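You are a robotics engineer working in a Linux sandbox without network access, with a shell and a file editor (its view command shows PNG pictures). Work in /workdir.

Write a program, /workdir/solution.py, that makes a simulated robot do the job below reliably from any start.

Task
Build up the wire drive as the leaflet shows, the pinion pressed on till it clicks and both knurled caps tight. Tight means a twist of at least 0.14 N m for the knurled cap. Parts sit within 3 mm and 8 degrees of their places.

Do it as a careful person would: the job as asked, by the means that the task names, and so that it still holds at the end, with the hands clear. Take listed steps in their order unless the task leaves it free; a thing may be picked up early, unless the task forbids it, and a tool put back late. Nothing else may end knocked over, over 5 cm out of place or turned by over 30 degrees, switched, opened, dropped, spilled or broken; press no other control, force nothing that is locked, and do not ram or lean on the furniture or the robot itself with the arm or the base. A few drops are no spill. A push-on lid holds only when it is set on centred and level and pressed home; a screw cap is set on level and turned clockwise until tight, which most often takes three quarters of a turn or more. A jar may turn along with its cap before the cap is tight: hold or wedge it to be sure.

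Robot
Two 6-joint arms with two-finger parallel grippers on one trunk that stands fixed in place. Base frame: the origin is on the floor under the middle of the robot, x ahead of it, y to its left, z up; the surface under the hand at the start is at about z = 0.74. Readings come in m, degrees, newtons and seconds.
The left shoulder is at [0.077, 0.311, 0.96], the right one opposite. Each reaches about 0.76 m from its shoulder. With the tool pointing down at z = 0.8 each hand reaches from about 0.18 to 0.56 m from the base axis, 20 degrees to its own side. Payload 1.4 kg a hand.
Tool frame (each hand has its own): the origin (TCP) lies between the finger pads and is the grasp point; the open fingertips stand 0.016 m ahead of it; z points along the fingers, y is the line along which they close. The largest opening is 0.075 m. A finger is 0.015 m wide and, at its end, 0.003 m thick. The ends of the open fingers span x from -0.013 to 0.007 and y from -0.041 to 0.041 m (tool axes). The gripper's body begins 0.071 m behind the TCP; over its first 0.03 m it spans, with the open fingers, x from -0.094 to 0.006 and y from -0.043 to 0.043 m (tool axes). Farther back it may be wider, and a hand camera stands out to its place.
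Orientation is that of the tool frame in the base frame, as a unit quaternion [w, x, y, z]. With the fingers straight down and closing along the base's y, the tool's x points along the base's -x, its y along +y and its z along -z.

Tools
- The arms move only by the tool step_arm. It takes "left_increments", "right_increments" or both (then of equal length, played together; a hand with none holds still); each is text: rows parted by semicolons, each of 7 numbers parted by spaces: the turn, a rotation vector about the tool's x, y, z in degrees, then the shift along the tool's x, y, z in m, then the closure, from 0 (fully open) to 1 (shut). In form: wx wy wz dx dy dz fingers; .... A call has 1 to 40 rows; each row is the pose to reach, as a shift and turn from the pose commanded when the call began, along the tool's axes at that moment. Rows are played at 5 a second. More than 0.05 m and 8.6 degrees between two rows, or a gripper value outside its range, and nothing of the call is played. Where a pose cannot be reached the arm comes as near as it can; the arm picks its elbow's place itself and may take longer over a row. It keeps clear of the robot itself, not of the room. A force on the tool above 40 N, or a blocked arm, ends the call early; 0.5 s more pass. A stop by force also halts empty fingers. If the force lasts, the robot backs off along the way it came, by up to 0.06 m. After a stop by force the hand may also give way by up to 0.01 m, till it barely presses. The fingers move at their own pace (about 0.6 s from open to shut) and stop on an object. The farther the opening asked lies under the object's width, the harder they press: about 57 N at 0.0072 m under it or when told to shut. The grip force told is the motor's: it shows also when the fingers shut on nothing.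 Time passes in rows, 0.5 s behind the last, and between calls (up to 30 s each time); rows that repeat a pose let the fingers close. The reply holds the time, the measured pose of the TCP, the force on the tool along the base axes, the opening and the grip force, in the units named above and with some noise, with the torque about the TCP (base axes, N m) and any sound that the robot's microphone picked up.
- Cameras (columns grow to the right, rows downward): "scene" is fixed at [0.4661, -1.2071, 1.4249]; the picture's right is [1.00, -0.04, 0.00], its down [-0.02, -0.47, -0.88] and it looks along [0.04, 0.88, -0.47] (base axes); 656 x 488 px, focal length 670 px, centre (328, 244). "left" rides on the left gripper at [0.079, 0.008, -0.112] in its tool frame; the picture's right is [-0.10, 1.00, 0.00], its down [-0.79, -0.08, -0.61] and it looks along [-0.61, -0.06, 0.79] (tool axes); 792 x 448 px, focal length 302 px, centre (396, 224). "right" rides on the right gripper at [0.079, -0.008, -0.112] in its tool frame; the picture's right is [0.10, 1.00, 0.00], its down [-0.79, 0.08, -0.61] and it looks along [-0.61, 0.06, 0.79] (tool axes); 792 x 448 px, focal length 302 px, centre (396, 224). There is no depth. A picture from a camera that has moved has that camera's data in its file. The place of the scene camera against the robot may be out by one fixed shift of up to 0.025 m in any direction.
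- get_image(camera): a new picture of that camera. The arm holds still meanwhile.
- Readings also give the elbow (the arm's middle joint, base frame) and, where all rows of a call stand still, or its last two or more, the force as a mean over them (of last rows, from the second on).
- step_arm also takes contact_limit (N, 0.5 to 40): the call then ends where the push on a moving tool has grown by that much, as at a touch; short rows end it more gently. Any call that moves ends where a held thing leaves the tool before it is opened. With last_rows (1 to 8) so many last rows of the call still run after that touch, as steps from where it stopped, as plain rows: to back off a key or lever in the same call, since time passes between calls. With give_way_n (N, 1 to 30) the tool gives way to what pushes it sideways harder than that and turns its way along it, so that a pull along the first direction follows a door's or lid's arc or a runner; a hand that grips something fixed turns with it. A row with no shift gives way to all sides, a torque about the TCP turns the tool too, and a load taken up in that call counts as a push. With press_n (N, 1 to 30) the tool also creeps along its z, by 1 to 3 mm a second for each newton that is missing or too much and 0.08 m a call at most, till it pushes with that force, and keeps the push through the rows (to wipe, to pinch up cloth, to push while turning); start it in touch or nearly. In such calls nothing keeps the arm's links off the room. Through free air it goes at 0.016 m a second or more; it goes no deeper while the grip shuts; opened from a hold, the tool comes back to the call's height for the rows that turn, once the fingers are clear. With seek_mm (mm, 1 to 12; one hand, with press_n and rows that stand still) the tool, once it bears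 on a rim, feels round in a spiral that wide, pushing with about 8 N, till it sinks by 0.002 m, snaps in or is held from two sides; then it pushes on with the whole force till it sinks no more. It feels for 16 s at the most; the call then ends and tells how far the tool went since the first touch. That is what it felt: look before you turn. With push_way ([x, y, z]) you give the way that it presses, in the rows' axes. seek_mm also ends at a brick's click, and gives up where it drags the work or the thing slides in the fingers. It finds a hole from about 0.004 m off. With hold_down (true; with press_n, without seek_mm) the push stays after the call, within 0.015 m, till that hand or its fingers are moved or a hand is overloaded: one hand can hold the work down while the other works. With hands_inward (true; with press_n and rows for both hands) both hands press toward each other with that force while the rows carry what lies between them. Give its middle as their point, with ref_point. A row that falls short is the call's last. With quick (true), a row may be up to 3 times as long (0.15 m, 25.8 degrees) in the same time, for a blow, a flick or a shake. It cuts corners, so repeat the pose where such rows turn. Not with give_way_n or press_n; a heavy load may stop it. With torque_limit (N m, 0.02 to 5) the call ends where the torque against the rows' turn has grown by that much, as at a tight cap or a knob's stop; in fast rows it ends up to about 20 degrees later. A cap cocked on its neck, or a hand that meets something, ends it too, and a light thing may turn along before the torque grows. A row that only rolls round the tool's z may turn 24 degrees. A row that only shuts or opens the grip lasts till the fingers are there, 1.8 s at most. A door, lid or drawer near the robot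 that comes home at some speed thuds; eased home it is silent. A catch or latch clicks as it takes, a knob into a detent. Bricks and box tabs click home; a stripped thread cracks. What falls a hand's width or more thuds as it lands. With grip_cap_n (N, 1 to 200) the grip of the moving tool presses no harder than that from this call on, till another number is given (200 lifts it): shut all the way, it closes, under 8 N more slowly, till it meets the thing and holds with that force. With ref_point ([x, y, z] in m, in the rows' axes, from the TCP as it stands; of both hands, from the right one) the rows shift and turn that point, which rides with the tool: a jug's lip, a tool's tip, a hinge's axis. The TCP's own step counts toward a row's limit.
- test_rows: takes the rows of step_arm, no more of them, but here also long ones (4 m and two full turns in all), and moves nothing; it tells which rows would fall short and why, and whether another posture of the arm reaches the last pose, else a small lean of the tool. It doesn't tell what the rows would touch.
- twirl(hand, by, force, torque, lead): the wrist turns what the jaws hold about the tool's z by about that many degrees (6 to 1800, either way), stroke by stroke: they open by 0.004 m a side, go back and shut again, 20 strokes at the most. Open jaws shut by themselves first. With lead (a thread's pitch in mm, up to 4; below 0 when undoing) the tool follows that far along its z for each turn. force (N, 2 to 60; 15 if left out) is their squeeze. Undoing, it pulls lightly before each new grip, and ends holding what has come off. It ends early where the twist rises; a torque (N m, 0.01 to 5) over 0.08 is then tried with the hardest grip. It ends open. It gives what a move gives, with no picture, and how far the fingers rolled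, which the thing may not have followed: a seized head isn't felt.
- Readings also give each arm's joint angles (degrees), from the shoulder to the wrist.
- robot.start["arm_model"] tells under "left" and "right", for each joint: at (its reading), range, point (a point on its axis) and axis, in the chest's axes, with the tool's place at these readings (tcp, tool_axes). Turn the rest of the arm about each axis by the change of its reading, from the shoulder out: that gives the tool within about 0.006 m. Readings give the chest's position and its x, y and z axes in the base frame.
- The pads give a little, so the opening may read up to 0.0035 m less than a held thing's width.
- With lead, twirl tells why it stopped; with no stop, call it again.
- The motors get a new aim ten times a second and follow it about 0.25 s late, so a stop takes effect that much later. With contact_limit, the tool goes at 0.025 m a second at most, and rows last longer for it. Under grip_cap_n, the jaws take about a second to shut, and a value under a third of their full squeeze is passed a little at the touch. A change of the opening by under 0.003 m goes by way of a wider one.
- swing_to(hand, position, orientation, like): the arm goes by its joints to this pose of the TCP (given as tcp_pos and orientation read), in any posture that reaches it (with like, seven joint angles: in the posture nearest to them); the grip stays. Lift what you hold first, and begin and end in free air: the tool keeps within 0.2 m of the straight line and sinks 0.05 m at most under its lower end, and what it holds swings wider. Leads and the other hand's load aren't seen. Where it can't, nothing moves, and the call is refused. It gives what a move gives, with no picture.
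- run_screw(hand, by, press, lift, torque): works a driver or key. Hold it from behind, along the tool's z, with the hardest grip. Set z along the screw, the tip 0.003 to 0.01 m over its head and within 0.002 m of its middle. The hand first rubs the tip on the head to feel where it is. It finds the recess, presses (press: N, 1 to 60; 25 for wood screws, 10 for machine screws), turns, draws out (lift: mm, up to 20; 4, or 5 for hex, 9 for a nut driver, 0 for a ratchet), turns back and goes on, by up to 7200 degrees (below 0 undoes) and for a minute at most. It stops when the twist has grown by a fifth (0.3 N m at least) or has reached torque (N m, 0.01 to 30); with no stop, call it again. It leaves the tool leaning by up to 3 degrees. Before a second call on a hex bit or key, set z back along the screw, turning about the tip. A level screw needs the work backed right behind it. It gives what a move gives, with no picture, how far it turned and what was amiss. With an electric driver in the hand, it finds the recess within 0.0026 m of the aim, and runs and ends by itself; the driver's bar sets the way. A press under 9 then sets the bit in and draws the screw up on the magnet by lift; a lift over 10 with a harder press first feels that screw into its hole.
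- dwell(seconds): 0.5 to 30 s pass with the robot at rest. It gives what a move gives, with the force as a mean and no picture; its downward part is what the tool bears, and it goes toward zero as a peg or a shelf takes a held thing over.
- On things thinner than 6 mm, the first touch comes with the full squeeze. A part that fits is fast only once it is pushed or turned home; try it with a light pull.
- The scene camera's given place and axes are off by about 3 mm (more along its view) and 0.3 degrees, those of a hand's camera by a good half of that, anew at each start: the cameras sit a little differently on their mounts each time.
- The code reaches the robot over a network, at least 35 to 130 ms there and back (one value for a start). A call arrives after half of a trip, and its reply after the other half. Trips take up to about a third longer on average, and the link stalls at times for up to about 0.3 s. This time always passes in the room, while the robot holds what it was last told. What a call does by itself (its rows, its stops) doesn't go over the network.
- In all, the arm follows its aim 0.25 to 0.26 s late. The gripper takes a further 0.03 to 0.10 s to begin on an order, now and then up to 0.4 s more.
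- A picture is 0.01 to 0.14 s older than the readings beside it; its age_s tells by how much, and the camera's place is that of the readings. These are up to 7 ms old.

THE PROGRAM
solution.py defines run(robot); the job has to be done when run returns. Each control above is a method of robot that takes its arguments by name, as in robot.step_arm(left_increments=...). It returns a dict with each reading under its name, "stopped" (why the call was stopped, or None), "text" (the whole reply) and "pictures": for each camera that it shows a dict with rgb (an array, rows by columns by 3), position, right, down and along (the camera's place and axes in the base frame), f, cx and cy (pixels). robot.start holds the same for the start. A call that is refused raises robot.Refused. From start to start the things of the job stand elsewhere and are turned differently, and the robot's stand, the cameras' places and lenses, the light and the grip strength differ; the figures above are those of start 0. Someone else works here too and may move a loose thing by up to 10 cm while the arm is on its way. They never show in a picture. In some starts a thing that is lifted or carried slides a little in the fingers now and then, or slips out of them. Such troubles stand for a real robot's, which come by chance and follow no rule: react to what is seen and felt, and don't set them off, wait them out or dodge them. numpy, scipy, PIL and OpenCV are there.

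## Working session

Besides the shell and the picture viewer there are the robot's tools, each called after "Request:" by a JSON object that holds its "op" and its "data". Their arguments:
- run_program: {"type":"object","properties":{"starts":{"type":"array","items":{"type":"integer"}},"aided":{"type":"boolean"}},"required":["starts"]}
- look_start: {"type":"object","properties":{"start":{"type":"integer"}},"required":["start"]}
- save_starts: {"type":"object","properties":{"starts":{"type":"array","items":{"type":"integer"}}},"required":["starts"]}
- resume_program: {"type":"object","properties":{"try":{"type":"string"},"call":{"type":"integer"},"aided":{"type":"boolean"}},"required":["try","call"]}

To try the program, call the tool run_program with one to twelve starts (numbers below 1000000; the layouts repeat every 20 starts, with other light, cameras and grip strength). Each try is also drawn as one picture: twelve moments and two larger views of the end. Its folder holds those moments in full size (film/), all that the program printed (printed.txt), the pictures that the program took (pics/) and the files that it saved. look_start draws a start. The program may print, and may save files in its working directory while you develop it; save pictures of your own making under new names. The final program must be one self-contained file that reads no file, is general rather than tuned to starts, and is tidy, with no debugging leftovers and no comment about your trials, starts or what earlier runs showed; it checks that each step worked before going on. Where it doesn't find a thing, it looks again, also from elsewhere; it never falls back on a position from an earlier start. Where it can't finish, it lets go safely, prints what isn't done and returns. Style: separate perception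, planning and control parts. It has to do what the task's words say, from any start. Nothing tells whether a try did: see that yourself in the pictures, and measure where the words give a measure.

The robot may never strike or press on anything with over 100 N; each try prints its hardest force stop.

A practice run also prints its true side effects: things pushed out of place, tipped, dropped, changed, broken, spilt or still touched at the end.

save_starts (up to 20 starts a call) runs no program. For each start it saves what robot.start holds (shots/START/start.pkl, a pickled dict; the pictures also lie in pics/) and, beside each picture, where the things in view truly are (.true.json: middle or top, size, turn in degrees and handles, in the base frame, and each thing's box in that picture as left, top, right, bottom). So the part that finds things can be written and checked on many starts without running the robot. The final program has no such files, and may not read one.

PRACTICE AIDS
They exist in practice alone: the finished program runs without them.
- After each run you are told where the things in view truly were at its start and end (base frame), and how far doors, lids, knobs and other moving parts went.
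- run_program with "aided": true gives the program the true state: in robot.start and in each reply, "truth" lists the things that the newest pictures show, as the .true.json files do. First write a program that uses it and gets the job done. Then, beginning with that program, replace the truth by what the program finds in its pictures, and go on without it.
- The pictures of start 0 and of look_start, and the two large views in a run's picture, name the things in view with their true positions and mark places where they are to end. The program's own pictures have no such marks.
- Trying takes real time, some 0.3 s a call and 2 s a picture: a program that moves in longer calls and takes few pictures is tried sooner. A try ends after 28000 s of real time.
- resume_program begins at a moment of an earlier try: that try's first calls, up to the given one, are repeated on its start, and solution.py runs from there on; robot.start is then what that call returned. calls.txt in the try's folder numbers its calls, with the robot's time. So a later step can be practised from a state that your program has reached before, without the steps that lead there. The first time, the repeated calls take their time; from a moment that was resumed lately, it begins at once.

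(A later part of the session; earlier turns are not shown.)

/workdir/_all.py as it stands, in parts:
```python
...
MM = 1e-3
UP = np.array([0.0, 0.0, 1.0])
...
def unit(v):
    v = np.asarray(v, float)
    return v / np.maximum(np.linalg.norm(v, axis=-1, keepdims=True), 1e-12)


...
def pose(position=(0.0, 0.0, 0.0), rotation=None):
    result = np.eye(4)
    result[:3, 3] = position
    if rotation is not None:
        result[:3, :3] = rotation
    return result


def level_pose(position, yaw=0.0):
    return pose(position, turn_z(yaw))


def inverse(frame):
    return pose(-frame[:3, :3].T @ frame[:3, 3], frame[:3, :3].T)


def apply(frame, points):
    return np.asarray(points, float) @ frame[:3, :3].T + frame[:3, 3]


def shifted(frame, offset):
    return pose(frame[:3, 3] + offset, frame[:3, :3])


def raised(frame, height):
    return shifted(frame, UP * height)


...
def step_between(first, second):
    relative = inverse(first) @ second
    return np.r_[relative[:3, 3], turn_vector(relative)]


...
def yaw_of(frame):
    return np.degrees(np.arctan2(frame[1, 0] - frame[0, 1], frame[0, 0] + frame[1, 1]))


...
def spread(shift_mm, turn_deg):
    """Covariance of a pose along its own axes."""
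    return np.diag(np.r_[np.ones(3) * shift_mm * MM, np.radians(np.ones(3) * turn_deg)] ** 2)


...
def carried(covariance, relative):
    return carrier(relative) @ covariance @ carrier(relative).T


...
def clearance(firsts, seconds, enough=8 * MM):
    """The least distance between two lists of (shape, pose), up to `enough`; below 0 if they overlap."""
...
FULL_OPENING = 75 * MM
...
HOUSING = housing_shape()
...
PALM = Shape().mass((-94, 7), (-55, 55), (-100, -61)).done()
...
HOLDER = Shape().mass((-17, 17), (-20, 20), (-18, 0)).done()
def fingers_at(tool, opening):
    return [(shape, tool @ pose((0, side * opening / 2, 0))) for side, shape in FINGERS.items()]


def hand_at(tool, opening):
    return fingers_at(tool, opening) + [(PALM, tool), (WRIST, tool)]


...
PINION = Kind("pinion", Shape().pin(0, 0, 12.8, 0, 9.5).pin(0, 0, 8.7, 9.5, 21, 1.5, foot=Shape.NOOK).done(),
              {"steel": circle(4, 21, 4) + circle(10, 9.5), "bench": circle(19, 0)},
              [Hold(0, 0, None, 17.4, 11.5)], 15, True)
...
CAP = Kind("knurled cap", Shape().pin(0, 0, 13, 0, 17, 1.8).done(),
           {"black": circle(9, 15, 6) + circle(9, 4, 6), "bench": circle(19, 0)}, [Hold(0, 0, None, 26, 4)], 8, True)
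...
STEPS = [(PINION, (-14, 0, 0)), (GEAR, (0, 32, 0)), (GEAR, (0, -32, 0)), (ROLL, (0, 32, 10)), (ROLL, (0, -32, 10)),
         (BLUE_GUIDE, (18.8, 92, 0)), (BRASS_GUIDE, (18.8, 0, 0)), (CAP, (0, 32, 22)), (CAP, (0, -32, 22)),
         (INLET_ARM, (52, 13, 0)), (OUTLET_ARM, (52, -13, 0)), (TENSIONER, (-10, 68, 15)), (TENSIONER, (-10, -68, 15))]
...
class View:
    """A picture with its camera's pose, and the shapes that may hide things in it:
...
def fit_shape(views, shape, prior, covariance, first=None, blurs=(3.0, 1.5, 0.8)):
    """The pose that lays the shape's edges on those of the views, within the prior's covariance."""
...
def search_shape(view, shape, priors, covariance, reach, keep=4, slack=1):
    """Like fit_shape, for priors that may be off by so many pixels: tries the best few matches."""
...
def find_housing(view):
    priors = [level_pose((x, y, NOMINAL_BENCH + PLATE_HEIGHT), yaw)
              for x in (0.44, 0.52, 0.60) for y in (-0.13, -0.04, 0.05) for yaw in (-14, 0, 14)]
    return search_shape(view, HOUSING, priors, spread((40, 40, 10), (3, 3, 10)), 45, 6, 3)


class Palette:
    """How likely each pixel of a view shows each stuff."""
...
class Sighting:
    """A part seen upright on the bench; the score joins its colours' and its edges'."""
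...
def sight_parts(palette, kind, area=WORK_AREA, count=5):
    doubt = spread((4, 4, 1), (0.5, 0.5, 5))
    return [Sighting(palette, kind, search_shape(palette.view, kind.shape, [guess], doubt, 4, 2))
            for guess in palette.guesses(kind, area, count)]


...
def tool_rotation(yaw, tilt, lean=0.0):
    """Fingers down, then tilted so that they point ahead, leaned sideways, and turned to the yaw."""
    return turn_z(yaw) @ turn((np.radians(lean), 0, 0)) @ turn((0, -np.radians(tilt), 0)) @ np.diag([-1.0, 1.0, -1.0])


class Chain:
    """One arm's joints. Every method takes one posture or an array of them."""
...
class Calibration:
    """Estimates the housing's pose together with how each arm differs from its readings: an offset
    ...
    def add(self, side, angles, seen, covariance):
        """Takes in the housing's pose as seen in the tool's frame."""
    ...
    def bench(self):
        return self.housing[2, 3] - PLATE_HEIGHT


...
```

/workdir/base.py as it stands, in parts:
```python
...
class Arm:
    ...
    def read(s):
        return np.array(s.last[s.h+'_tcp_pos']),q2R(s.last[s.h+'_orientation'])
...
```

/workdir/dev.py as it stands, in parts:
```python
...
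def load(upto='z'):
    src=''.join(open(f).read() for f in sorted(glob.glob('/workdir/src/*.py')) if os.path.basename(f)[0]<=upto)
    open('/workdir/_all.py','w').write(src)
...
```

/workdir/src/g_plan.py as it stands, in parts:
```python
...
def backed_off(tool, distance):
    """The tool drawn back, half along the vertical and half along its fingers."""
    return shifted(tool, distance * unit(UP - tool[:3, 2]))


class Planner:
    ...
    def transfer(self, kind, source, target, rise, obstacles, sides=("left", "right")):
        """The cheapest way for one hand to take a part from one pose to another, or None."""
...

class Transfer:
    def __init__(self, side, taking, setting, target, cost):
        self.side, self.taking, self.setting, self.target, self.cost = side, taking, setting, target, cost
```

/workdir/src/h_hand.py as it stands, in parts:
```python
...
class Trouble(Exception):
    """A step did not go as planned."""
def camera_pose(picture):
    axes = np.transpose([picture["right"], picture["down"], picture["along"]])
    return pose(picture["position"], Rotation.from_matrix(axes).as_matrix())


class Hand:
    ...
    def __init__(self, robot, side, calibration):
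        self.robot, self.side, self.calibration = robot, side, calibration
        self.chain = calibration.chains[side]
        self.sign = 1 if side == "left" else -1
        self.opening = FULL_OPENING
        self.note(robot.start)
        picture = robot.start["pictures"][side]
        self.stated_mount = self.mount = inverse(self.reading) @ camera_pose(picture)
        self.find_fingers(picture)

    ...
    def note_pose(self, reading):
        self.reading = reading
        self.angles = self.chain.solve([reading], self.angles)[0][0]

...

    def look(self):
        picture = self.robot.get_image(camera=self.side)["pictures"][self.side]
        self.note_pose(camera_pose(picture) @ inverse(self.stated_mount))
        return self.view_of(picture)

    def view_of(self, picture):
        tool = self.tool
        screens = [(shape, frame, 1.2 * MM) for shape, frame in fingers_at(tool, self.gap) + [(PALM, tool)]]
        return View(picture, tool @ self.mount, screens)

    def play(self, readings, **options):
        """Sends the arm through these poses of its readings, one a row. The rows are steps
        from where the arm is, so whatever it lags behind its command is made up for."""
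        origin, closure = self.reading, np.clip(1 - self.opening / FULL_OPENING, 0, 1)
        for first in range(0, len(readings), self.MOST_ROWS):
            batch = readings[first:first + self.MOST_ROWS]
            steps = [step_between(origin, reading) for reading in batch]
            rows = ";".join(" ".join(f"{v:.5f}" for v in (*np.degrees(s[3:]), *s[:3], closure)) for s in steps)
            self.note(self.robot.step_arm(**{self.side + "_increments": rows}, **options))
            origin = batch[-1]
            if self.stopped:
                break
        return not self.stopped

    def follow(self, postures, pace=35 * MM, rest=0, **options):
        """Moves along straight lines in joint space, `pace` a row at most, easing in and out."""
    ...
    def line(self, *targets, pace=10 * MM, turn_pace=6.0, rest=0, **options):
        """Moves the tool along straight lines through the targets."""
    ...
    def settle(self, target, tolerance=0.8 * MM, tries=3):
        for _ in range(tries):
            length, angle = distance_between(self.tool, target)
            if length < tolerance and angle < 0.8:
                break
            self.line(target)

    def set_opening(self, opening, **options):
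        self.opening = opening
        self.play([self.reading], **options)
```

```bash
cd /workdir; python - <<'E'
s=open('src/g_plan.py').read()
s=s.replace('''

class Transfer:''','''
    def lifted(self, side, tool, height):
        """The tool at this height at least, drawn toward the shoulder if its reach calls for it."""
        inward = unit((self.calibration.chains[side].shoulder - tool[:3, 3]) * (1, 1, 0))
        options = [shifted(tool, UP * max(height - tool[2, 3], 0) + inward * pull) for pull in np.arange(0, 0.15, 0.01)]
        return options[np.argmax(self.postures(side, options)[1] >= 0)]

    def route(self, side, angles, goal, bodies, obstacles):
        """Postures that lead to the goal without coming near the obstacles, or None.
        `bodies` gives the hand and what it holds for a pose of the tool."""
        def free(tool):
            lowest = min(apply(frame, shape.corners)[:, 2].min() for shape, frame in bodies(tool))
            return min(lowest - self.calibration.bench(), clearance(bodies(tool), obstacles, 14 * MM))

        start = self.calibration.tool(side, angles)[0]
        ends = [(end[:3, 3], free(end) - 1 * MM) for end in (start, goal)]
        for height in self.calibration.bench() + np.array([0, 0.10, 0.14, 0.18, 0.22, 0.26]):
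            corners = [self.lifted(side, end, height) for end in (start, goal) if end[2, 3] < height - 5 * MM]
            postures, room = self.postures(side, corners + [goal])
            if room[-1] < -5:
                return None
            for first, second in zip(np.vstack([angles, postures]), postures):
                steps = np.linspace(first, second, 2 + int(np.degrees(np.abs(second - first).max()) / 2.5))
                tools = (self.calibration.tool(side, step)[0] for step in steps[1:])
                if any(free(tool) < min(12 * MM, *(gap + 0.1 * np.linalg.norm(tool[:3, 3] - at) for at, gap in ends))
                       for tool in tools):
                    break
            else:
                return postures
        return None


class Transfer:''')
open('src/g_plan.py','w').write(s)
s=open('src/h_hand.py').read()
s=s.replace('''    def look(self):
        picture = self.robot.get_image(camera=self.side)["pictures"][self.side]
        self.note_pose(camera_pose(picture) @ inverse(self.stated_mount))
        return self.view_of(picture)

    def view_of(self, picture):
        tool = self.tool
        screens = [(shape, frame, 1.2 * MM) for shape, frame in fingers_at(tool, self.gap) + [(PALM, tool)]]
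        return View(picture, tool @ self.mount, screens)
''','''    def photograph(self):
        picture = self.robot.get_image(camera=self.side)["pictures"][self.side]
        self.note_pose(camera_pose(picture) @ inverse(self.stated_mount))
        return picture

    def view_of(self, picture, things=()):
        """The picture just taken, with the hand and these (shape, pose) as its screens."""
        tool = self.tool
        screens = fingers_at(tool, self.gap) + [(PALM, tool)] + list(things)
        return View(picture, tool @ self.mount, [(shape, frame, 1.2 * MM) for shape, frame in screens])

    def bodies(self, tool):
        held = [(self.load.kind.shape, tool @ self.held)] if self.load else []
        return hand_at(tool, max(self.gap, self.opening)) + held
''')
s=s.replace('''        self.opening = FULL_OPENING
''','''        self.opening, self.load, self.held = FULL_OPENING, None, None
''')
s=s.replace('''            origin = batch[-1]
''','''            origin = batch[-1]
            log('   ', self.side[0], 'rows', len(batch), options or '', 'miss', mm(self.reading[:3, 3] - origin[:3, 3]), 'F', self.force, 'T', self.torque, 'gap %.1f' % (self.gap * 1e3), self.stopped or '', extra(self.text)) #D
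''')
open('src/h_hand.py','w').write(s)
E
cat > src/i_job.py <<'E'
# ----------------------------------------------------------------------------
# The job: survey the bench, then fetch and fit each part in the leaflet's order
# ----------------------------------------------------------------------------

# Poses of the left hand, mirrored for the right: position, yaw and tilt.
PARKING = ((0.25, 0.46, 1.0), 20, 0)
LOOKOUTS = [((0.36, 0.10, 0.99), -15, 5), ((0.42, 0.01, 0.89), -35, 30), ((0.53, 0.13, 0.93), -70, 18),
            ((0.50, 0.24, 0.96), 0, 22), ((0.36, 0.29, 0.98), 0, 0), ((0.52, 0.33, 0.87), -25, 35)]
MIDLINE = -0.05


class Part:
    def __init__(self, kind, frame):
        self.kind, self.frame = kind, frame


class Job:
    def __init__(self, robot):
        self.calibration = Calibration({side: Chain(robot.start, side) for side in ("left", "right")})
        self.hands = {side: Hand(robot, side, self.calibration) for side in ("right", "left")}
        self.planner = Planner(self.calibration)
        self.loose, self.fitted, self.holders, self.active = [], [], [], None

    # What stands where. Parts' poses are kept in the housing's frame.

    def place_of(self, part):
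        return self.calibration.housing @ part.frame

    def things(self, without=None, housing=None):
        housing = self.calibration.housing if housing is None else housing
        parts = [(part.kind.shape, housing @ part.frame) for part in self.loose + self.fitted if part is not without]
        return [(HOUSING, housing)] + [(HOLDER, housing @ frame) for frame in self.holders] + parts

    # Moving about

    def station(self, hand, position, yaw, tilt):
        x, y, z = position
        return pose((x, hand.sign * y, z), tool_rotation(hand.sign * yaw, tilt))

    def travel(self, hand, goal, rest=0):
        if self.active not in (None, hand):
            self.park(self.active)
        self.active = hand
        obstacles = [] if self.calibration.housing is None else self.things(hand.load)
        postures = self.planner.route(hand.side, hand.angles, goal, hand.bodies, obstacles)
        if postures is None:
            raise Trouble("there is no free path")
        if not hand.follow(postures, rest=rest):
            raise Trouble("the arm was stopped on its way: " + hand.stopped)

    def park(self, hand):
        self.travel(hand, self.station(hand, *PARKING))
        self.active = None

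    # Looking

    def observe(self, hand):
        """Takes a picture and refines the calibration by it. Returns the picture, and the
        housing's pose as this picture shows it."""
        picture, calibration = hand.photograph(), self.calibration
        tool = hand.tool
        if calibration.housing is None:
            fit = find_housing(hand.view_of(picture))
        else:
            view = hand.view_of(picture, self.things(hand.load)[1:] + hand.bodies(tool)[4:])
            doubt = calibration.doubt(hand.side, hand.angles, calibration.housing)
            blur = np.sqrt(np.trace(doubt[:3, :3])) / np.linalg.norm((calibration.housing - view.camera)[:3, 3])
            reach = int(np.clip(3 * blur * view.focal, 6, 50))
            fit = search_shape(view, HOUSING, [calibration.housing], 4 * doubt, reach, 3, 1 + reach // 15)
        log('  housing %.2f %d' % (fit.score, fit.count), mmd(calibration.housing, fit.frame)) #D
        keep(hand, picture, self) #D
        if fit.score < 0.6 or fit.count < 60:
            return picture, calibration.housing
        calibration.add(hand.side, hand.angles, inverse(tool) @ fit.frame, fit.covariance)
        return picture, hand.tool @ inverse(tool) @ fit.frame

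    def survey(self):
        sightings = []
        for hand in self.hands.values():
            pictures = []
            for position, yaw, tilt in LOOKOUTS:
                self.travel(hand, shifted(self.station(hand, position, yaw, tilt), (0, MIDLINE * (hand.sign < 0), 0)), 1)
                pictures.append((self.observe(hand)[0], hand.angles))
            now = hand.angles
            for picture, hand.angles in pictures:
                palette = Palette(hand.view_of(picture, self.things()), self.calibration.bench())
                for kind in dict(STEPS):
                    for sighting in sight_parts(palette, kind):
                        sighting.frame = inverse(self.calibration.housing) @ sighting.frame
                        sightings.append(sighting)
            hand.angles = now
        for sighting in sorted(sightings, key=lambda s: -s.score):
            kind = sighting.kind
            wanted = sum(step[0] is kind for step in STEPS) - sum(part.kind is kind for part in self.loose)
            others = [(part.kind.shape, part.frame) for part in self.loose] + [(HOUSING, np.eye(4))]
            if wanted and sighting.score > 0.2 and clearance([(kind.shape, sighting.frame)], others) > 0:
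                self.loose.append(Part(kind, sighting.frame))
                log('found', kind.name, '%.2f' % sighting.score, mm(sighting.frame[:3, 3] + (0.52, -0.05, 0.8108)), round(yaw_of(sighting.frame))) #D
        self.holders = [part.frame for part in self.loose if part.kind.rest]

    def locate(self, hand, part, reach):
        """The part's pose on the bench as the hand's camera shows it from close by."""
        picture, _ = self.observe(hand)
        view = hand.view_of(picture, self.things(part)[:1])
        kind, expected = part.kind, self.place_of(part)
        prior = level_pose((*expected[:2, 3], self.calibration.bench() + kind.rest), yaw_of(expected))
        fit = search_shape(view, kind.shape, [prior], spread((reach, reach, 1), (0.4, 0.4, reach)), int(2 * reach), 3, 1)
        sighting = Sighting(Palette(view, self.calibration.bench()), kind, fit)
        log('  locate %.2f %.2f %d' % (fit.score, sighting.colour, fit.count), mmd(prior, fit.frame)) #D
        if fit.score < 0.4:
            raise Trouble("the part is not where it was")
        part.frame = inverse(self.calibration.housing) @ fit.frame
        return fit.frame

    def measure_held(self, hand, picture, housing):
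        """Finds where the held part sits in the fingers."""
        shape, prior = hand.load.kind.shape, hand.tool @ hand.held
        view = hand.view_of(picture)
        pinch = inverse(pose((0, 0, 0.01))) @ hand.held
        steady = fit_shape([view], shape, prior, carried(spread((0.6, 0.6, 0.6), (0.7, 1, 1)), pinch), blurs=(2, 1.2, 0.8))
        slid = search_shape(view, shape, [prior], carried(spread((4, 0.7, 4), (1, 8, 3)), pinch), 12, 3)
        log('  held %.2f %.2f %d' % (steady.score, slid.score, steady.count), mmd(prior, steady.frame), mmd(prior, slid.frame)) #D
        fit = slid if slid.score > steady.score + 0.08 else steady
        hand.held = inverse(hand.tool) @ fit.frame

    # Handling

    def pick(self, hand, part, grip):
        hand.opening = FULL_OPENING
        self.travel(hand, backed_off(self.place_of(part) @ grip.tool, 45 * MM), 1)
        frame = self.locate(hand, part, 6)
        if part.kind.is_round:
            frame = level_pose(frame[:3, 3], yaw_of(self.calibration.housing))
        target = level_pose(frame[:3, 3], yaw_of(frame)) @ grip.tool
        hand.opening = grip.opening
        hand.line(backed_off(target, 18 * MM), pace=8 * MM, rest=1)
        hand.line(target, pace=5 * MM, contact_limit=15)
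        hand.settle(target, 1.5 * MM, 2)
        log('  at grip', mmd(target, hand.tool)) #D
        hand.set_opening(0.0)
        log('  gripped', mmd(target, hand.tool)) #D
        if abs(hand.gap - grip.hold.width + 1 * MM) > 3.5 * MM:
            raise Trouble("the fingers missed the part")
        hand.load, hand.held = part, inverse(hand.tool) @ frame
        hand.held[1, 3] = inverse(grip.tool)[1, 3]
        self.measure_held(hand, self.observe(hand)[0], None)
        hand.line(raised(hand.tool, 15 * MM), pace=6 * MM)

    def fit_part(self, hand, plan, seat):
        part, kind = hand.load, hand.load.kind
        local = seat @ plan.setting.tool @ inverse(plan.taking.tool)
        self.travel(hand, raised(self.calibration.housing @ local @ inverse(hand.held), kind.entry + 8 * MM), 1)
        for height in (4, 2.5):
            picture, housing = self.observe(hand)
            self.measure_held(hand, picture, housing)
            target = housing @ local @ inverse(hand.held)
            log('  hover', mmd(housing @ local, hand.tool @ hand.held)) #D
            hand.line(raised(target, kind.entry + height * MM))
            log('  aligned', mmd(housing @ local, hand.tool @ hand.held)) #D
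        hand.line(raised(target, kind.entry - 4 * MM), pace=2 * MM, contact_limit=12)
        log('  entered', mmd(housing @ local, hand.tool @ hand.held)) #D
        if not hand.stopped:
            hand.line(raised(target, -2 * MM), pace=4 * MM, contact_limit=12)
            log('  down', mmd(housing @ local, hand.tool @ hand.held)) #D
        down = [round(float(v), 4) for v in -hand.tool[2, :3]]
        if (hand.tool @ hand.held)[2, 3] - (housing @ local)[2, 3] > 2 * MM and kind is not CAP:
            hand.play([hand.reading] * 10, press_n=25 if kind is PINION else 10, seek_mm=3, push_way=down)
            log('  sought', mmd(housing @ local, hand.tool @ hand.held)) #D
        picture, housing = self.observe(hand)
        self.measure_held(hand, picture, housing)
        log('  seated', mmd(housing @ local, hand.tool @ hand.held)) #D
        hand.set_opening(plan.setting.opening)
        hand.load = None
        self.loose.remove(part)
        part.frame = seat
        self.fitted.append(part)
        hand.line(backed_off(hand.tool, 30 * MM), pace=8 * MM)

    def do_step(self, kind, seat):
        target = self.calibration.housing @ seat
        plans = [(self.planner.transfer(kind, self.place_of(part), target, kind.entry + 8 * MM, self.things(part)), part)
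                 for part in self.loose if part.kind is kind]
        plans = [(plan, part) for plan, part in plans if plan]
        if not plans:
            raise Trouble("no grip suits the part")
        plan, part = min(plans, key=lambda pair: pair[0].cost)
        log('STEP', kind.name, plan.side, plan.taking.tilt, plan.taking.yaw, plan.setting.yaw) #D
        hand = self.hands[plan.side]
        self.pick(hand, part, plan.taking)
        self.fit_part(hand, plan, seat)


def run(robot):
    job = Job(robot)
    job.survey()
    for kind, position in STEPS:
        try:
            job.do_step(kind, pose(np.array(position) * MM))
        except Trouble as trouble:
            log('TROUBLE', kind.name, trouble) #D
            if job.active.load:
                return
    job.park(job.active)
E
cat > devlog.py <<'E'
import pickle,os,time,copy
_n=[0]
np.set_printoptions(precision=1,suppress=True,linewidth=200)
def log(*a):
    with open('log.txt','a') as f: print(*a,file=f)
def mm(v): return np.round(np.asarray(v)*1e3,1)
def mmd(a,b):
    if a is None:return ''
    s=step_between(a,b);return '[%.1f %.1f %.1f|%.1f %.1f %.1f]'%(*s[:3]*1e3,*np.degrees(s[3:]))
def extra(t):
    return ' ## '.join(l for l in t.split('\n') if not l.startswith(('time_s','left_','right_','chest','truth')))[:400]
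def keep(hand,picture,job):
    _n[0]+=1;log('  pic',_n[0])
    pickle.dump(dict(picture=picture,side=hand.side,tool=hand.tool,mount=hand.mount,gap=hand.gap,angles=hand.angles,held=hand.held,load=hand.load and hand.load.kind.name,housing=job.calibration.housing,
      parts=[(p.kind.name,p.frame,p in job.fitted) for p in job.loose+job.fitted]),open('k%03d.pkl'%_n[0],'wb'))
E
cat > build.py <<'E'
import glob,sys
src=''.join(open(f).read() for f in sorted(glob.glob('/workdir/src/*.py')))
if 'final' in sys.argv: src=''.join(l for l in src.splitlines(True) if not l.rstrip().endswith('#D'))
else:
    src+='\n'+open('/workdir/devlog.py').read()
    for a in sys.argv[1:]: src+='\n'+open(a).read()
compile(src,'s','exec');open('/workdir/solution.py','w').write(src)
E
python build.py
```

```text
(no output)
```

Request:
{"op": "run_program", "data": {"starts": [0,6], "aided": true}}

```text
start 0: the program crashed; ended at 0 s after 0 calls; force stops 0; side effects: none; picture: runs/010_start0/film.png
truly, at the start (base frame, m): brass wire guide middle [0.49, -0.235, 0.766], turned -90.0 degrees; blue wire guide middle [0.49, -0.295, 0.766], turned -90.0 degrees; drive gear middle [0.429, 0.21, 0.751], turned -58.0 degrees; feed roll middle [0.441, 0.043, 0.746], turned -86.0 degrees; inlet pressure arm middle [0.632, -0.236, 0.756], turned -100.0 degrees; tensioner middle [0.452, -0.426, 0.751], turned 146.0 degrees; drive gear middle [0.525, 0.18, 0.751], turned -112.0 degrees; feed roll middle [0.592, 0.178, 0.746], turned -76.0 degrees; outlet pressure arm middle [0.625, -0.413, 0.756], turned -111.0 degrees; tensioner middle [0.556, -0.295, 0.751], turned 156.0 degrees; motor pinion middle [0.438, 0.101, 0.75], turned -95.0 degrees; knurled cap middle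 [0.47, 0.285, 0.748], turned -114.0 degrees; knurled cap middle [0.658, 0.375, 0.748], turned -64.0 degrees
truly, at the end (base frame, m): brass wire guide middle [0.49, -0.235, 0.766], turned -90.0 degrees; blue wire guide middle [0.49, -0.295, 0.766], turned -90.0 degrees; drive gear middle [0.429, 0.21, 0.751], turned -58.0 degrees; feed roll middle [0.441, 0.043, 0.746], turned -86.0 degrees; inlet pressure arm middle [0.632, -0.236, 0.756], turned -100.0 degrees; tensioner middle [0.452, -0.426, 0.751], turned 146.0 degrees; drive gear middle [0.525, 0.18, 0.751], turned -112.0 degrees; feed roll middle [0.592, 0.178, 0.746], turned -76.0 degrees; outlet pressure arm middle [0.625, -0.413, 0.756], turned -111.0 degrees; tensioner middle [0.556, -0.295, 0.751], turned 156.0 degrees; motor pinion middle [0.438, 0.101, 0.75], turned -95.0 degrees; knurled cap middle [0.47, 0.285, 0.748], turned -114.0 degrees; knurled cap middle [0.658, 0.375, 0.748], turned -64.0 degrees
Traceback (most recent call last):
  File "solution.py", line 1297, in run
    job.survey()
    ~~~~~~~~~~^^
  File "solution.py", line 1184, in survey
    self.travel(hand, shifted(self.station(hand, position, yaw, tilt), (0, MIDLINE * (hand.sign < 0), 0)), 1)
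    ~~~~~~~~~~~^^^^^^^^^^^^^^^^^^^^^^^^^^^^^^^^^^^^^^^^^^^^^^^^^^^^^^^^^^^^^^^^^^^^^^^^^^^^^^^^^^^^^^^^^^^^^^
  File "solution.py", line 1147, in travel
    postures = self.planner.route(hand.side, hand.angles, goal, hand.bodies, obstacles)
  File "solution.py", line 962, in route
    ends = [(end[:3, 3], free(end) - 1 * MM) for end in (start, goal)]
                         ~~~~^^^^^
  File "solution.py", line 959, in free
    return min(lowest - self.calibration.bench(), clearance(bodies(tool), obstacles, 14 * MM))
                        ~~~~~~~~~~~~~~~~~~~~~~^^
  File "solution.py", line 865, in bench
    return self.housing[2, 3] - PLATE_HEIGHT
           ~~~~~~~~~~~~^^^^^^
TypeError: 'NoneType' object is not subscriptable

start 6: the program crashed; ended at 0 s after 0 calls; force stops 0; side effects: none; picture: runs/010_start6/film.png
truly, at the start (base frame, m): brass wire guide middle [0.49, -0.235, 0.766], turned -90.0 degrees; blue wire guide middle [0.49, -0.295, 0.766], turned -90.0 degrees; drive gear middle [0.415, 0.218, 0.751], turned -70.0 degrees; feed roll middle [0.436, 0.075, 0.746], turned -88.0 degrees; inlet pressure arm middle [0.701, -0.213, 0.756], turned -90.0 degrees; tensioner middle [0.466, -0.391, 0.751], turned -171.0 degrees; drive gear middle [0.448, 0.291, 0.751], turned -74.0 degrees; feed roll middle [0.651, 0.186, 0.746], turned -76.0 degrees; outlet pressure arm middle [0.579, -0.265, 0.756], turned -65.0 degrees; tensioner middle [0.573, -0.41, 0.751], turned 165.0 degrees; motor pinion middle [0.468, 0.142, 0.75], turned -129.0 degrees; knurled cap middle [0.582, 0.213, 0.748], turned -128.0 degrees; knurled cap middle [0.568, 0.312, 0.748], turned -103.0 degrees
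truly, at the end (base frame, m): brass wire guide middle [0.49, -0.235, 0.766], turned -90.0 degrees; blue wire guide middle [0.49, -0.295, 0.766], turned -90.0 degrees; drive gear middle [0.415, 0.218, 0.751], turned -70.0 degrees; feed roll middle [0.436, 0.075, 0.746], turned -88.0 degrees; inlet pressure arm middle [0.701, -0.213, 0.756], turned -90.0 degrees; tensioner middle [0.466, -0.391, 0.751], turned -171.0 degrees; drive gear middle [0.448, 0.291, 0.751], turned -74.0 degrees; feed roll middle [0.651, 0.186, 0.746], turned -76.0 degrees; outlet pressure arm middle [0.579, -0.265, 0.756], turned -65.0 degrees; tensioner middle [0.573, -0.41, 0.751], turned 165.0 degrees; motor pinion middle [0.468, 0.142, 0.75], turned -129.0 degrees; knurled cap middle [0.582, 0.213, 0.748], turned -128.0 degrees; knurled cap middle [0.568, 0.312, 0.748], turned -103.0 degrees
Traceback (most recent call last):
  File "solution.py", line 1297, in run
    job.survey()
    ~~~~~~~~~~^^
  File "solution.py", line 1184, in survey
    self.travel(hand, shifted(self.station(hand, position, yaw, tilt), (0, MIDLINE * (hand.sign < 0), 0)), 1)
    ~~~~~~~~~~~^^^^^^^^^^^^^^^^^^^^^^^^^^^^^^^^^^^^^^^^^^^^^^^^^^^^^^^^^^^^^^^^^^^^^^^^^^^^^^^^^^^^^^^^^^^^^^
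  File "solution.py", line 1147, in travel
    postures = self.planner.route(hand.side, hand.angles, goal, hand.bodies, obstacles)
  File "solution.py", line 962, in route
    ends = [(end[:3, 3], free(end) - 1 * MM) for end in (start, goal)]
                         ~~~~^^^^^
  File "solution.py", line 959, in free
    return min(lowest - self.calibration.bench(), clearance(bodies(tool), obstacles, 14 * MM))
                        ~~~~~~~~~~~~~~~~~~~~~~^^
  File "solution.py", line 865, in bench
    return self.housing[2, 3] - PLATE_HEIGHT
           ~~~~~~~~~~~~^^^^^^
TypeError: 'NoneType' object is not subscriptable
```

```bash
cd /workdir; ls; wc -l src/*.py; cat build.py devlog.py; cat src/a_geometry.py src/b_shape.py
```

```text
__pycache__
_all.py
arm_fit.py
ba0.py
base.py
build.py
crop.py
dev.py
devlog.py
exp_survey.py
find_test.out
find_test.py
fing_fit.py
intr.py
kd.pkl
kin.py
kinfit.py
kinfit2.py
layouts.pkl
mont.py
ortho.py
part_fit.py
parts_view.py
pics
plate.pkl
plate2.pkl
plate2.py
plate_fit.py
runs
sdata.py
shots
show.py
solution.py
src
start0
sv.py
t1.py
t2.py
t3.py
v
  114 src/a_geometry.py
  165 src/b_shape.py
  171 src/c_models.py
  164 src/d_fit.py
  102 src/e_find.py
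  151 src/f_chain.py
  116 src/g_plan.py
  119 src/h_hand.py
  203 src/i_job.py
 1305 total
import glob,sys
src=''.join(open(f).read() for f in sorted(glob.glob('/workdir/src/*.py')))
if 'final' in sys.argv: src=''.join(l for l in src.splitlines(True) if not l.rstrip().endswith('#D'))
else:
    src+='\n'+open('/workdir/devlog.py').read()
    for a in sys.argv[1:]: src+='\n'+open(a).read()
compile(src,'s','exec');open('/workdir/solution.py','w').write(src)
import pickle,os,time,copy
_n=[0]
np.set_printoptions(precision=1,suppress=True,linewidth=200)
def log(*a):
    with open('log.txt','a') as f: print(*a,file=f)
def mm(v): return np.round(np.asarray(v)*1e3,1)
def mmd(a,b):
    if a is None:return ''
    s=step_between(a,b);return '[%.1f %.1f %.1f|%.1f %.1f %.1f]'%(*s[:3]*1e3,*np.degrees(s[3:]))
def extra(t):
    return ' ## '.join(l for l in t.split('\n') if not l.startswith(('time_s','left_','right_','chest','truth')))[:400]
def keep(hand,picture,job):
    _n[0]+=1;log('  pic',_n[0])
    pickle.dump(dict(picture=picture,side=hand.side,tool=hand.tool,mount=hand.mount,gap=hand.gap,angles=hand.angles,held=hand.held,load=hand.load and hand.load.kind.name,housing=job.calibration.housing,
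      parts=[(p.kind.name,p.frame,p in job.fitted) for p in job.loose+job.fitted]),open('k%03d.pkl'%_n[0],'wb'))
import itertools

import cv2
import numpy as np
from scipy.spatial import ConvexHull
from scipy.spatial.transform import Rotation

MM = 1e-3
UP = np.array([0.0, 0.0, 1.0])


# ----------------------------------------------------------------------------
# Geometry. Poses are 4 x 4 matrices; lengths are in m, and angles in degrees
# except within rotation vectors.
# ----------------------------------------------------------------------------

def unit(v):
    v = np.asarray(v, float)
    return v / np.maximum(np.linalg.norm(v, axis=-1, keepdims=True), 1e-12)


def wrap(angle):
    return (angle + 180.0) % 360.0 - 180.0


def turn(vector):
    return cv2.Rodrigues(np.asarray(vector, float))[0]


def turn_vector(matrix):
    return Rotation.from_matrix(matrix[:3, :3]).as_rotvec()


def turn_z(angle):
    return turn(UP * np.radians(angle))


def pose(position=(0.0, 0.0, 0.0), rotation=None):
    result = np.eye(4)
    result[:3, 3] = position
    if rotation is not None:
        result[:3, :3] = rotation
    return result


def level_pose(position, yaw=0.0):
    return pose(position, turn_z(yaw))


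def inverse(frame):
    return pose(-frame[:3, :3].T @ frame[:3, 3], frame[:3, :3].T)


def apply(frame, points):
    return np.asarray(points, float) @ frame[:3, :3].T + frame[:3, 3]


def shifted(frame, offset):
    return pose(frame[:3, 3] + offset, frame[:3, :3])


def raised(frame, height):
    return shifted(frame, UP * height)


def turned_about(frame, point, rotation):
    return pose(point + rotation @ (frame[:3, 3] - point), rotation @ frame[:3, :3])


def nudged(frame, step):
    """The frame after a small shift and turn along its own axes."""
    return frame @ pose(step[:3], turn(step[3:]))


def step_between(first, second):
    relative = inverse(first) @ second
    return np.r_[relative[:3, 3], turn_vector(relative)]


def distance_between(first, second):
    """How far two poses lie apart: a length and an angle."""
    step = step_between(first, second)
    return np.linalg.norm(step[:3]), np.degrees(np.linalg.norm(step[3:]))


def blend(first, second, share):
    return nudged(first, share * step_between(first, second))


def yaw_of(frame):
    return np.degrees(np.arctan2(frame[1, 0] - frame[0, 1], frame[0, 0] + frame[1, 1]))


def lean_of(frame):
    return np.degrees(np.arccos(np.clip(frame[2, 2], -1.0, 1.0)))


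def spread(shift_mm, turn_deg):
    """Covariance of a pose along its own axes."""
    return np.diag(np.r_[np.ones(3) * shift_mm * MM, np.radians(np.ones(3) * turn_deg)] ** 2)


def carrier(relative):
    """Turns a small step of one frame into that of a frame fixed to it at `relative`."""
    back = relative[:3, :3].T
    x, y, z = relative[:3, 3]
    lever = np.array([[0, z, -y], [-z, 0, x], [y, -x, 0]])
    return np.block([[back, back @ lever], [np.zeros((3, 3)), back]])


def carried(covariance, relative):
    return carrier(relative) @ covariance @ carrier(relative).T


# ----------------------------------------------------------------------------
# Shapes: convex solids, for hiding and collisions, and the edges they show.
# Their figures are given in mm.
# ----------------------------------------------------------------------------

class Shape:
    """An edge sample is a point on the axis of a rounded edge. It shows while the cosine
    between its outward direction and the direction to the eye lies within its range."""

    SPACING = 1.6
    OUTLINE, CREASE, NOOK, PAINT = (-0.72, 0.72), (-0.72, 1.1), (0.72, 1.1), (0.1, 1.1)

    def __init__(self):
        self.solids, self.rows, self.cloud = [], [], np.zeros((0, 3))

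    def solid(self, corners):
        corners = np.asarray(corners, float) * MM
        hull = ConvexHull(corners)
        middle = (corners.min(0) + corners.max(0)) / 2
        self.solids.append((np.unique(np.round(hull.equations, 7), axis=0), middle,
                            np.linalg.norm(corners - middle, axis=1).max(), corners))
        ribs = [np.linspace(corners[i], corners[j], 2 + int(np.linalg.norm(corners[i] - corners[j]) / (4 * MM)))
                for i, j, _, _ in self.creases(hull)]
        self.cloud = np.unique(np.round(np.vstack([self.cloud] + ribs), 6), axis=0)
        return self

    @staticmethod
    def creases(hull):
        """Each edge of a hull: its two corners, its outward direction and the sine of half its bend."""
        normals = {}
        for face, plane in zip(hull.simplices, hull.equations):
            for pair in itertools.combinations(sorted(face), 2):
                normals.setdefault(pair, []).append(plane[:3])
        edges = [(i, j, a + b, np.linalg.norm(a - b) / 2) for (i, j), (a, b) in sorted(normals.items())]
        return [edge for edge in edges if edge[3] > 0.15]

    def samples(self, points, tangents, outward, radius, shows):
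        count = len(points)
        full = [np.broadcast_to(a, (count, 3)) for a in (np.asarray(points) * MM, unit(tangents), unit(outward))]
        rest = np.tile([radius * MM, *shows, len(self.solids) - 1], (count, 1))
        self.rows.append(np.hstack(full + [rest]))

    def line(self, start, end, outward, shows, radius=0.0):
        start, end = np.asarray(start, float), np.asarray(end, float)
        count = max(1, round(np.linalg.norm(end - start) / self.SPACING))
        shares = (np.arange(count)[:, None] + 0.5) / count
        self.samples(start + shares * (end - start), end - start, outward, radius, shows)
        return self

    @staticmethod
    def spokes(axis, count):
        first = unit(np.cross(axis, [1, 0, 0] if abs(axis[0]) < 0.9 else [0, 1, 0]))
        angles = np.arange(count)[:, None] * 2 * np.pi / count
        return np.cos(angles) * first + np.sin(angles) * np.cross(axis, first)

    def ring(self, middle, radius, shows, outward=0.0, axis=UP, rounding=0.0, upward=1.0):
        spokes = self.spokes(axis, max(16, 4 * round(2 * np.pi * radius / self.SPACING / 4)))
        self.samples(middle + spokes * radius, np.cross(axis, spokes),
                     outward * spokes + upward * axis, rounding, shows)
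        return self

    def rod(self, start, end, radius, rounding=0.0, foot=OUTLINE, head=OUTLINE, sides=True):
        start, end = np.asarray(start, float), np.asarray(end, float)
        axis = unit(end - start)
        spokes = self.spokes(axis, 12) * radius
        self.solid(np.vstack([start + spokes, end + spokes]))
        for spoke in self.spokes(axis, 4) if sides else ():
            self.line(start + axis * rounding, end - axis * rounding, spoke, (-0.7071, 0.7071), radius)
        if head:
            self.ring(end - axis * rounding, radius - rounding, head, 1.0, axis, rounding)
        if foot == self.NOOK:
            self.ring(start, radius, foot, 1.0, axis)
        elif foot:
            self.ring(start + axis * rounding, radius - rounding, foot, 1.0, axis, rounding, -1.0)
        return self

    def pin(self, x, y, radius, low, high, rounding=0.0, **ends):
        return self.rod((x, y, low), (x, y, high), radius, rounding, **ends)

    def block(self, corners, rounding=0.0, creases=False, bare=lambda middle: False):
        """The convex hull of the corners, grown by the rounding. `bare` leaves edges out."""
        corners = np.asarray(corners, float)
        self.solid(corners + rounding * np.sign(corners - corners.mean(0)))
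        for i, j, outward, sine in self.creases(ConvexHull(corners)):
            if not bare((corners[i] + corners[j]) / 2):
                self.line(corners[i], corners[j], outward, (-sine, 1.1 if creases else sine), rounding)
        return self

    def prism(self, outline, low, high, **options):
        return self.block([(x, y, z) for z in (low, high) for x, y in outline], **options)

    def box(self, x, y, z, rounding=0.0, **options):
        core = [(low + rounding, high - rounding) for low, high in (x, y, z)]
        return self.block(list(itertools.product(*core)), rounding, **options)

    def mass(self, x, y, z):
        """A box whose edges are not looked for."""
        return self.solid(list(itertools.product(x, y, z)))

    def slot(self, x, y, z):
        corners = np.array([(x[0], y[0], z), (x[1], y[0], z), (x[1], y[1], z), (x[0], y[1], z)])
        for a, b in zip(corners, np.roll(corners, -1, 0)):
            self.line(a, b, UP, self.PAINT)
        return self

    def done(self):
        rows = np.vstack(self.rows) if self.rows else np.zeros((0, 13))
        self.points, self.tangents, self.outward = rows[:, 0:3], rows[:, 3:6], rows[:, 6:9]
        self.radius, self.least, self.most, self.owner = rows[:, 9:13].T
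        self.corners = np.vstack([solid[3] for solid in self.solids])
        self.middle = (self.corners.min(0) + self.corners.max(0)) / 2
        self.size = np.linalg.norm(self.corners - self.middle, axis=1).max()
        return self

    def edges(self, eye):
        """Each sample's point as seen from the eye, and whether it faces the eye."""
        sight = eye - self.points
        sight -= self.tangents * np.sum(sight * self.tangents, axis=1, keepdims=True)
        reach = np.linalg.norm(sight, axis=1, keepdims=True)
        sight /= reach
        facing = np.sum(sight * self.outward, axis=1)
        side = np.cross(self.tangents, sight)
        side *= np.where(np.sum(side * self.outward, axis=1) < 0, -1.0, 1.0)[:, None]
        radius = self.radius[:, None]
        return self.points + radius * unit(side + sight * radius / reach), (facing > self.least) & (facing <= self.most)

    def hides(self, eye, points, margin=-0.3 * MM, owner=None):
        """Which points lie behind this shape, grown by the margin."""
        hidden = np.zeros(len(points), bool)
        rays = points - eye
        lengths = np.linalg.norm(rays, axis=1)
        for index, (planes, middle, size, _) in enumerate(self.solids):
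            along = rays @ (middle - eye) / lengths
            near = np.sum((middle - eye) ** 2) - along ** 2 < (size + abs(margin)) ** 2
            near = np.flatnonzero(near & ~hidden if owner is None else near & ~hidden & (owner != index))
            if len(near):
                rate = rays[near] @ planes[:, :3].T
                rate[np.abs(rate) < 1e-12] = 1e-12
                meets = (margin - planes[:, :3] @ eye - planes[:, 3]) / rate
                enters = np.where(rate < 0, meets, 0.0).max(1)
                leaves = np.where(rate > 0, meets, np.inf).min(1)
                hidden[near] = (enters < leaves) & (enters < 1 - 0.5 * MM / lengths[near])
        return hidden

    def gap(self, points, enough):
        """Roughly the least distance of the points from this shape, up to `enough`."""
        least = enough
        for planes, middle, size, _ in self.solids:
            near = points[np.sum((points - middle) ** 2, axis=1) < (size + enough) ** 2]
            if len(near):
                least = min(least, (near @ planes[:, :3].T + planes[:, 3]).max(1).min())
        return least


def clearance(firsts, seconds, enough=8 * MM):
    """The least distance between two lists of (shape, pose), up to `enough`; below 0 if they overlap."""
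    least = enough
    for (first, here), (second, there) in itertools.product(firsts, seconds):
        if np.linalg.norm(apply(here, first.middle) - apply(there, second.middle)) < first.size + second.size + enough:
            relative = inverse(here) @ there
            least = min(least, first.gap(apply(relative, second.cloud), enough),
                        second.gap(apply(inverse(relative), first.cloud), enough))
    return least
```

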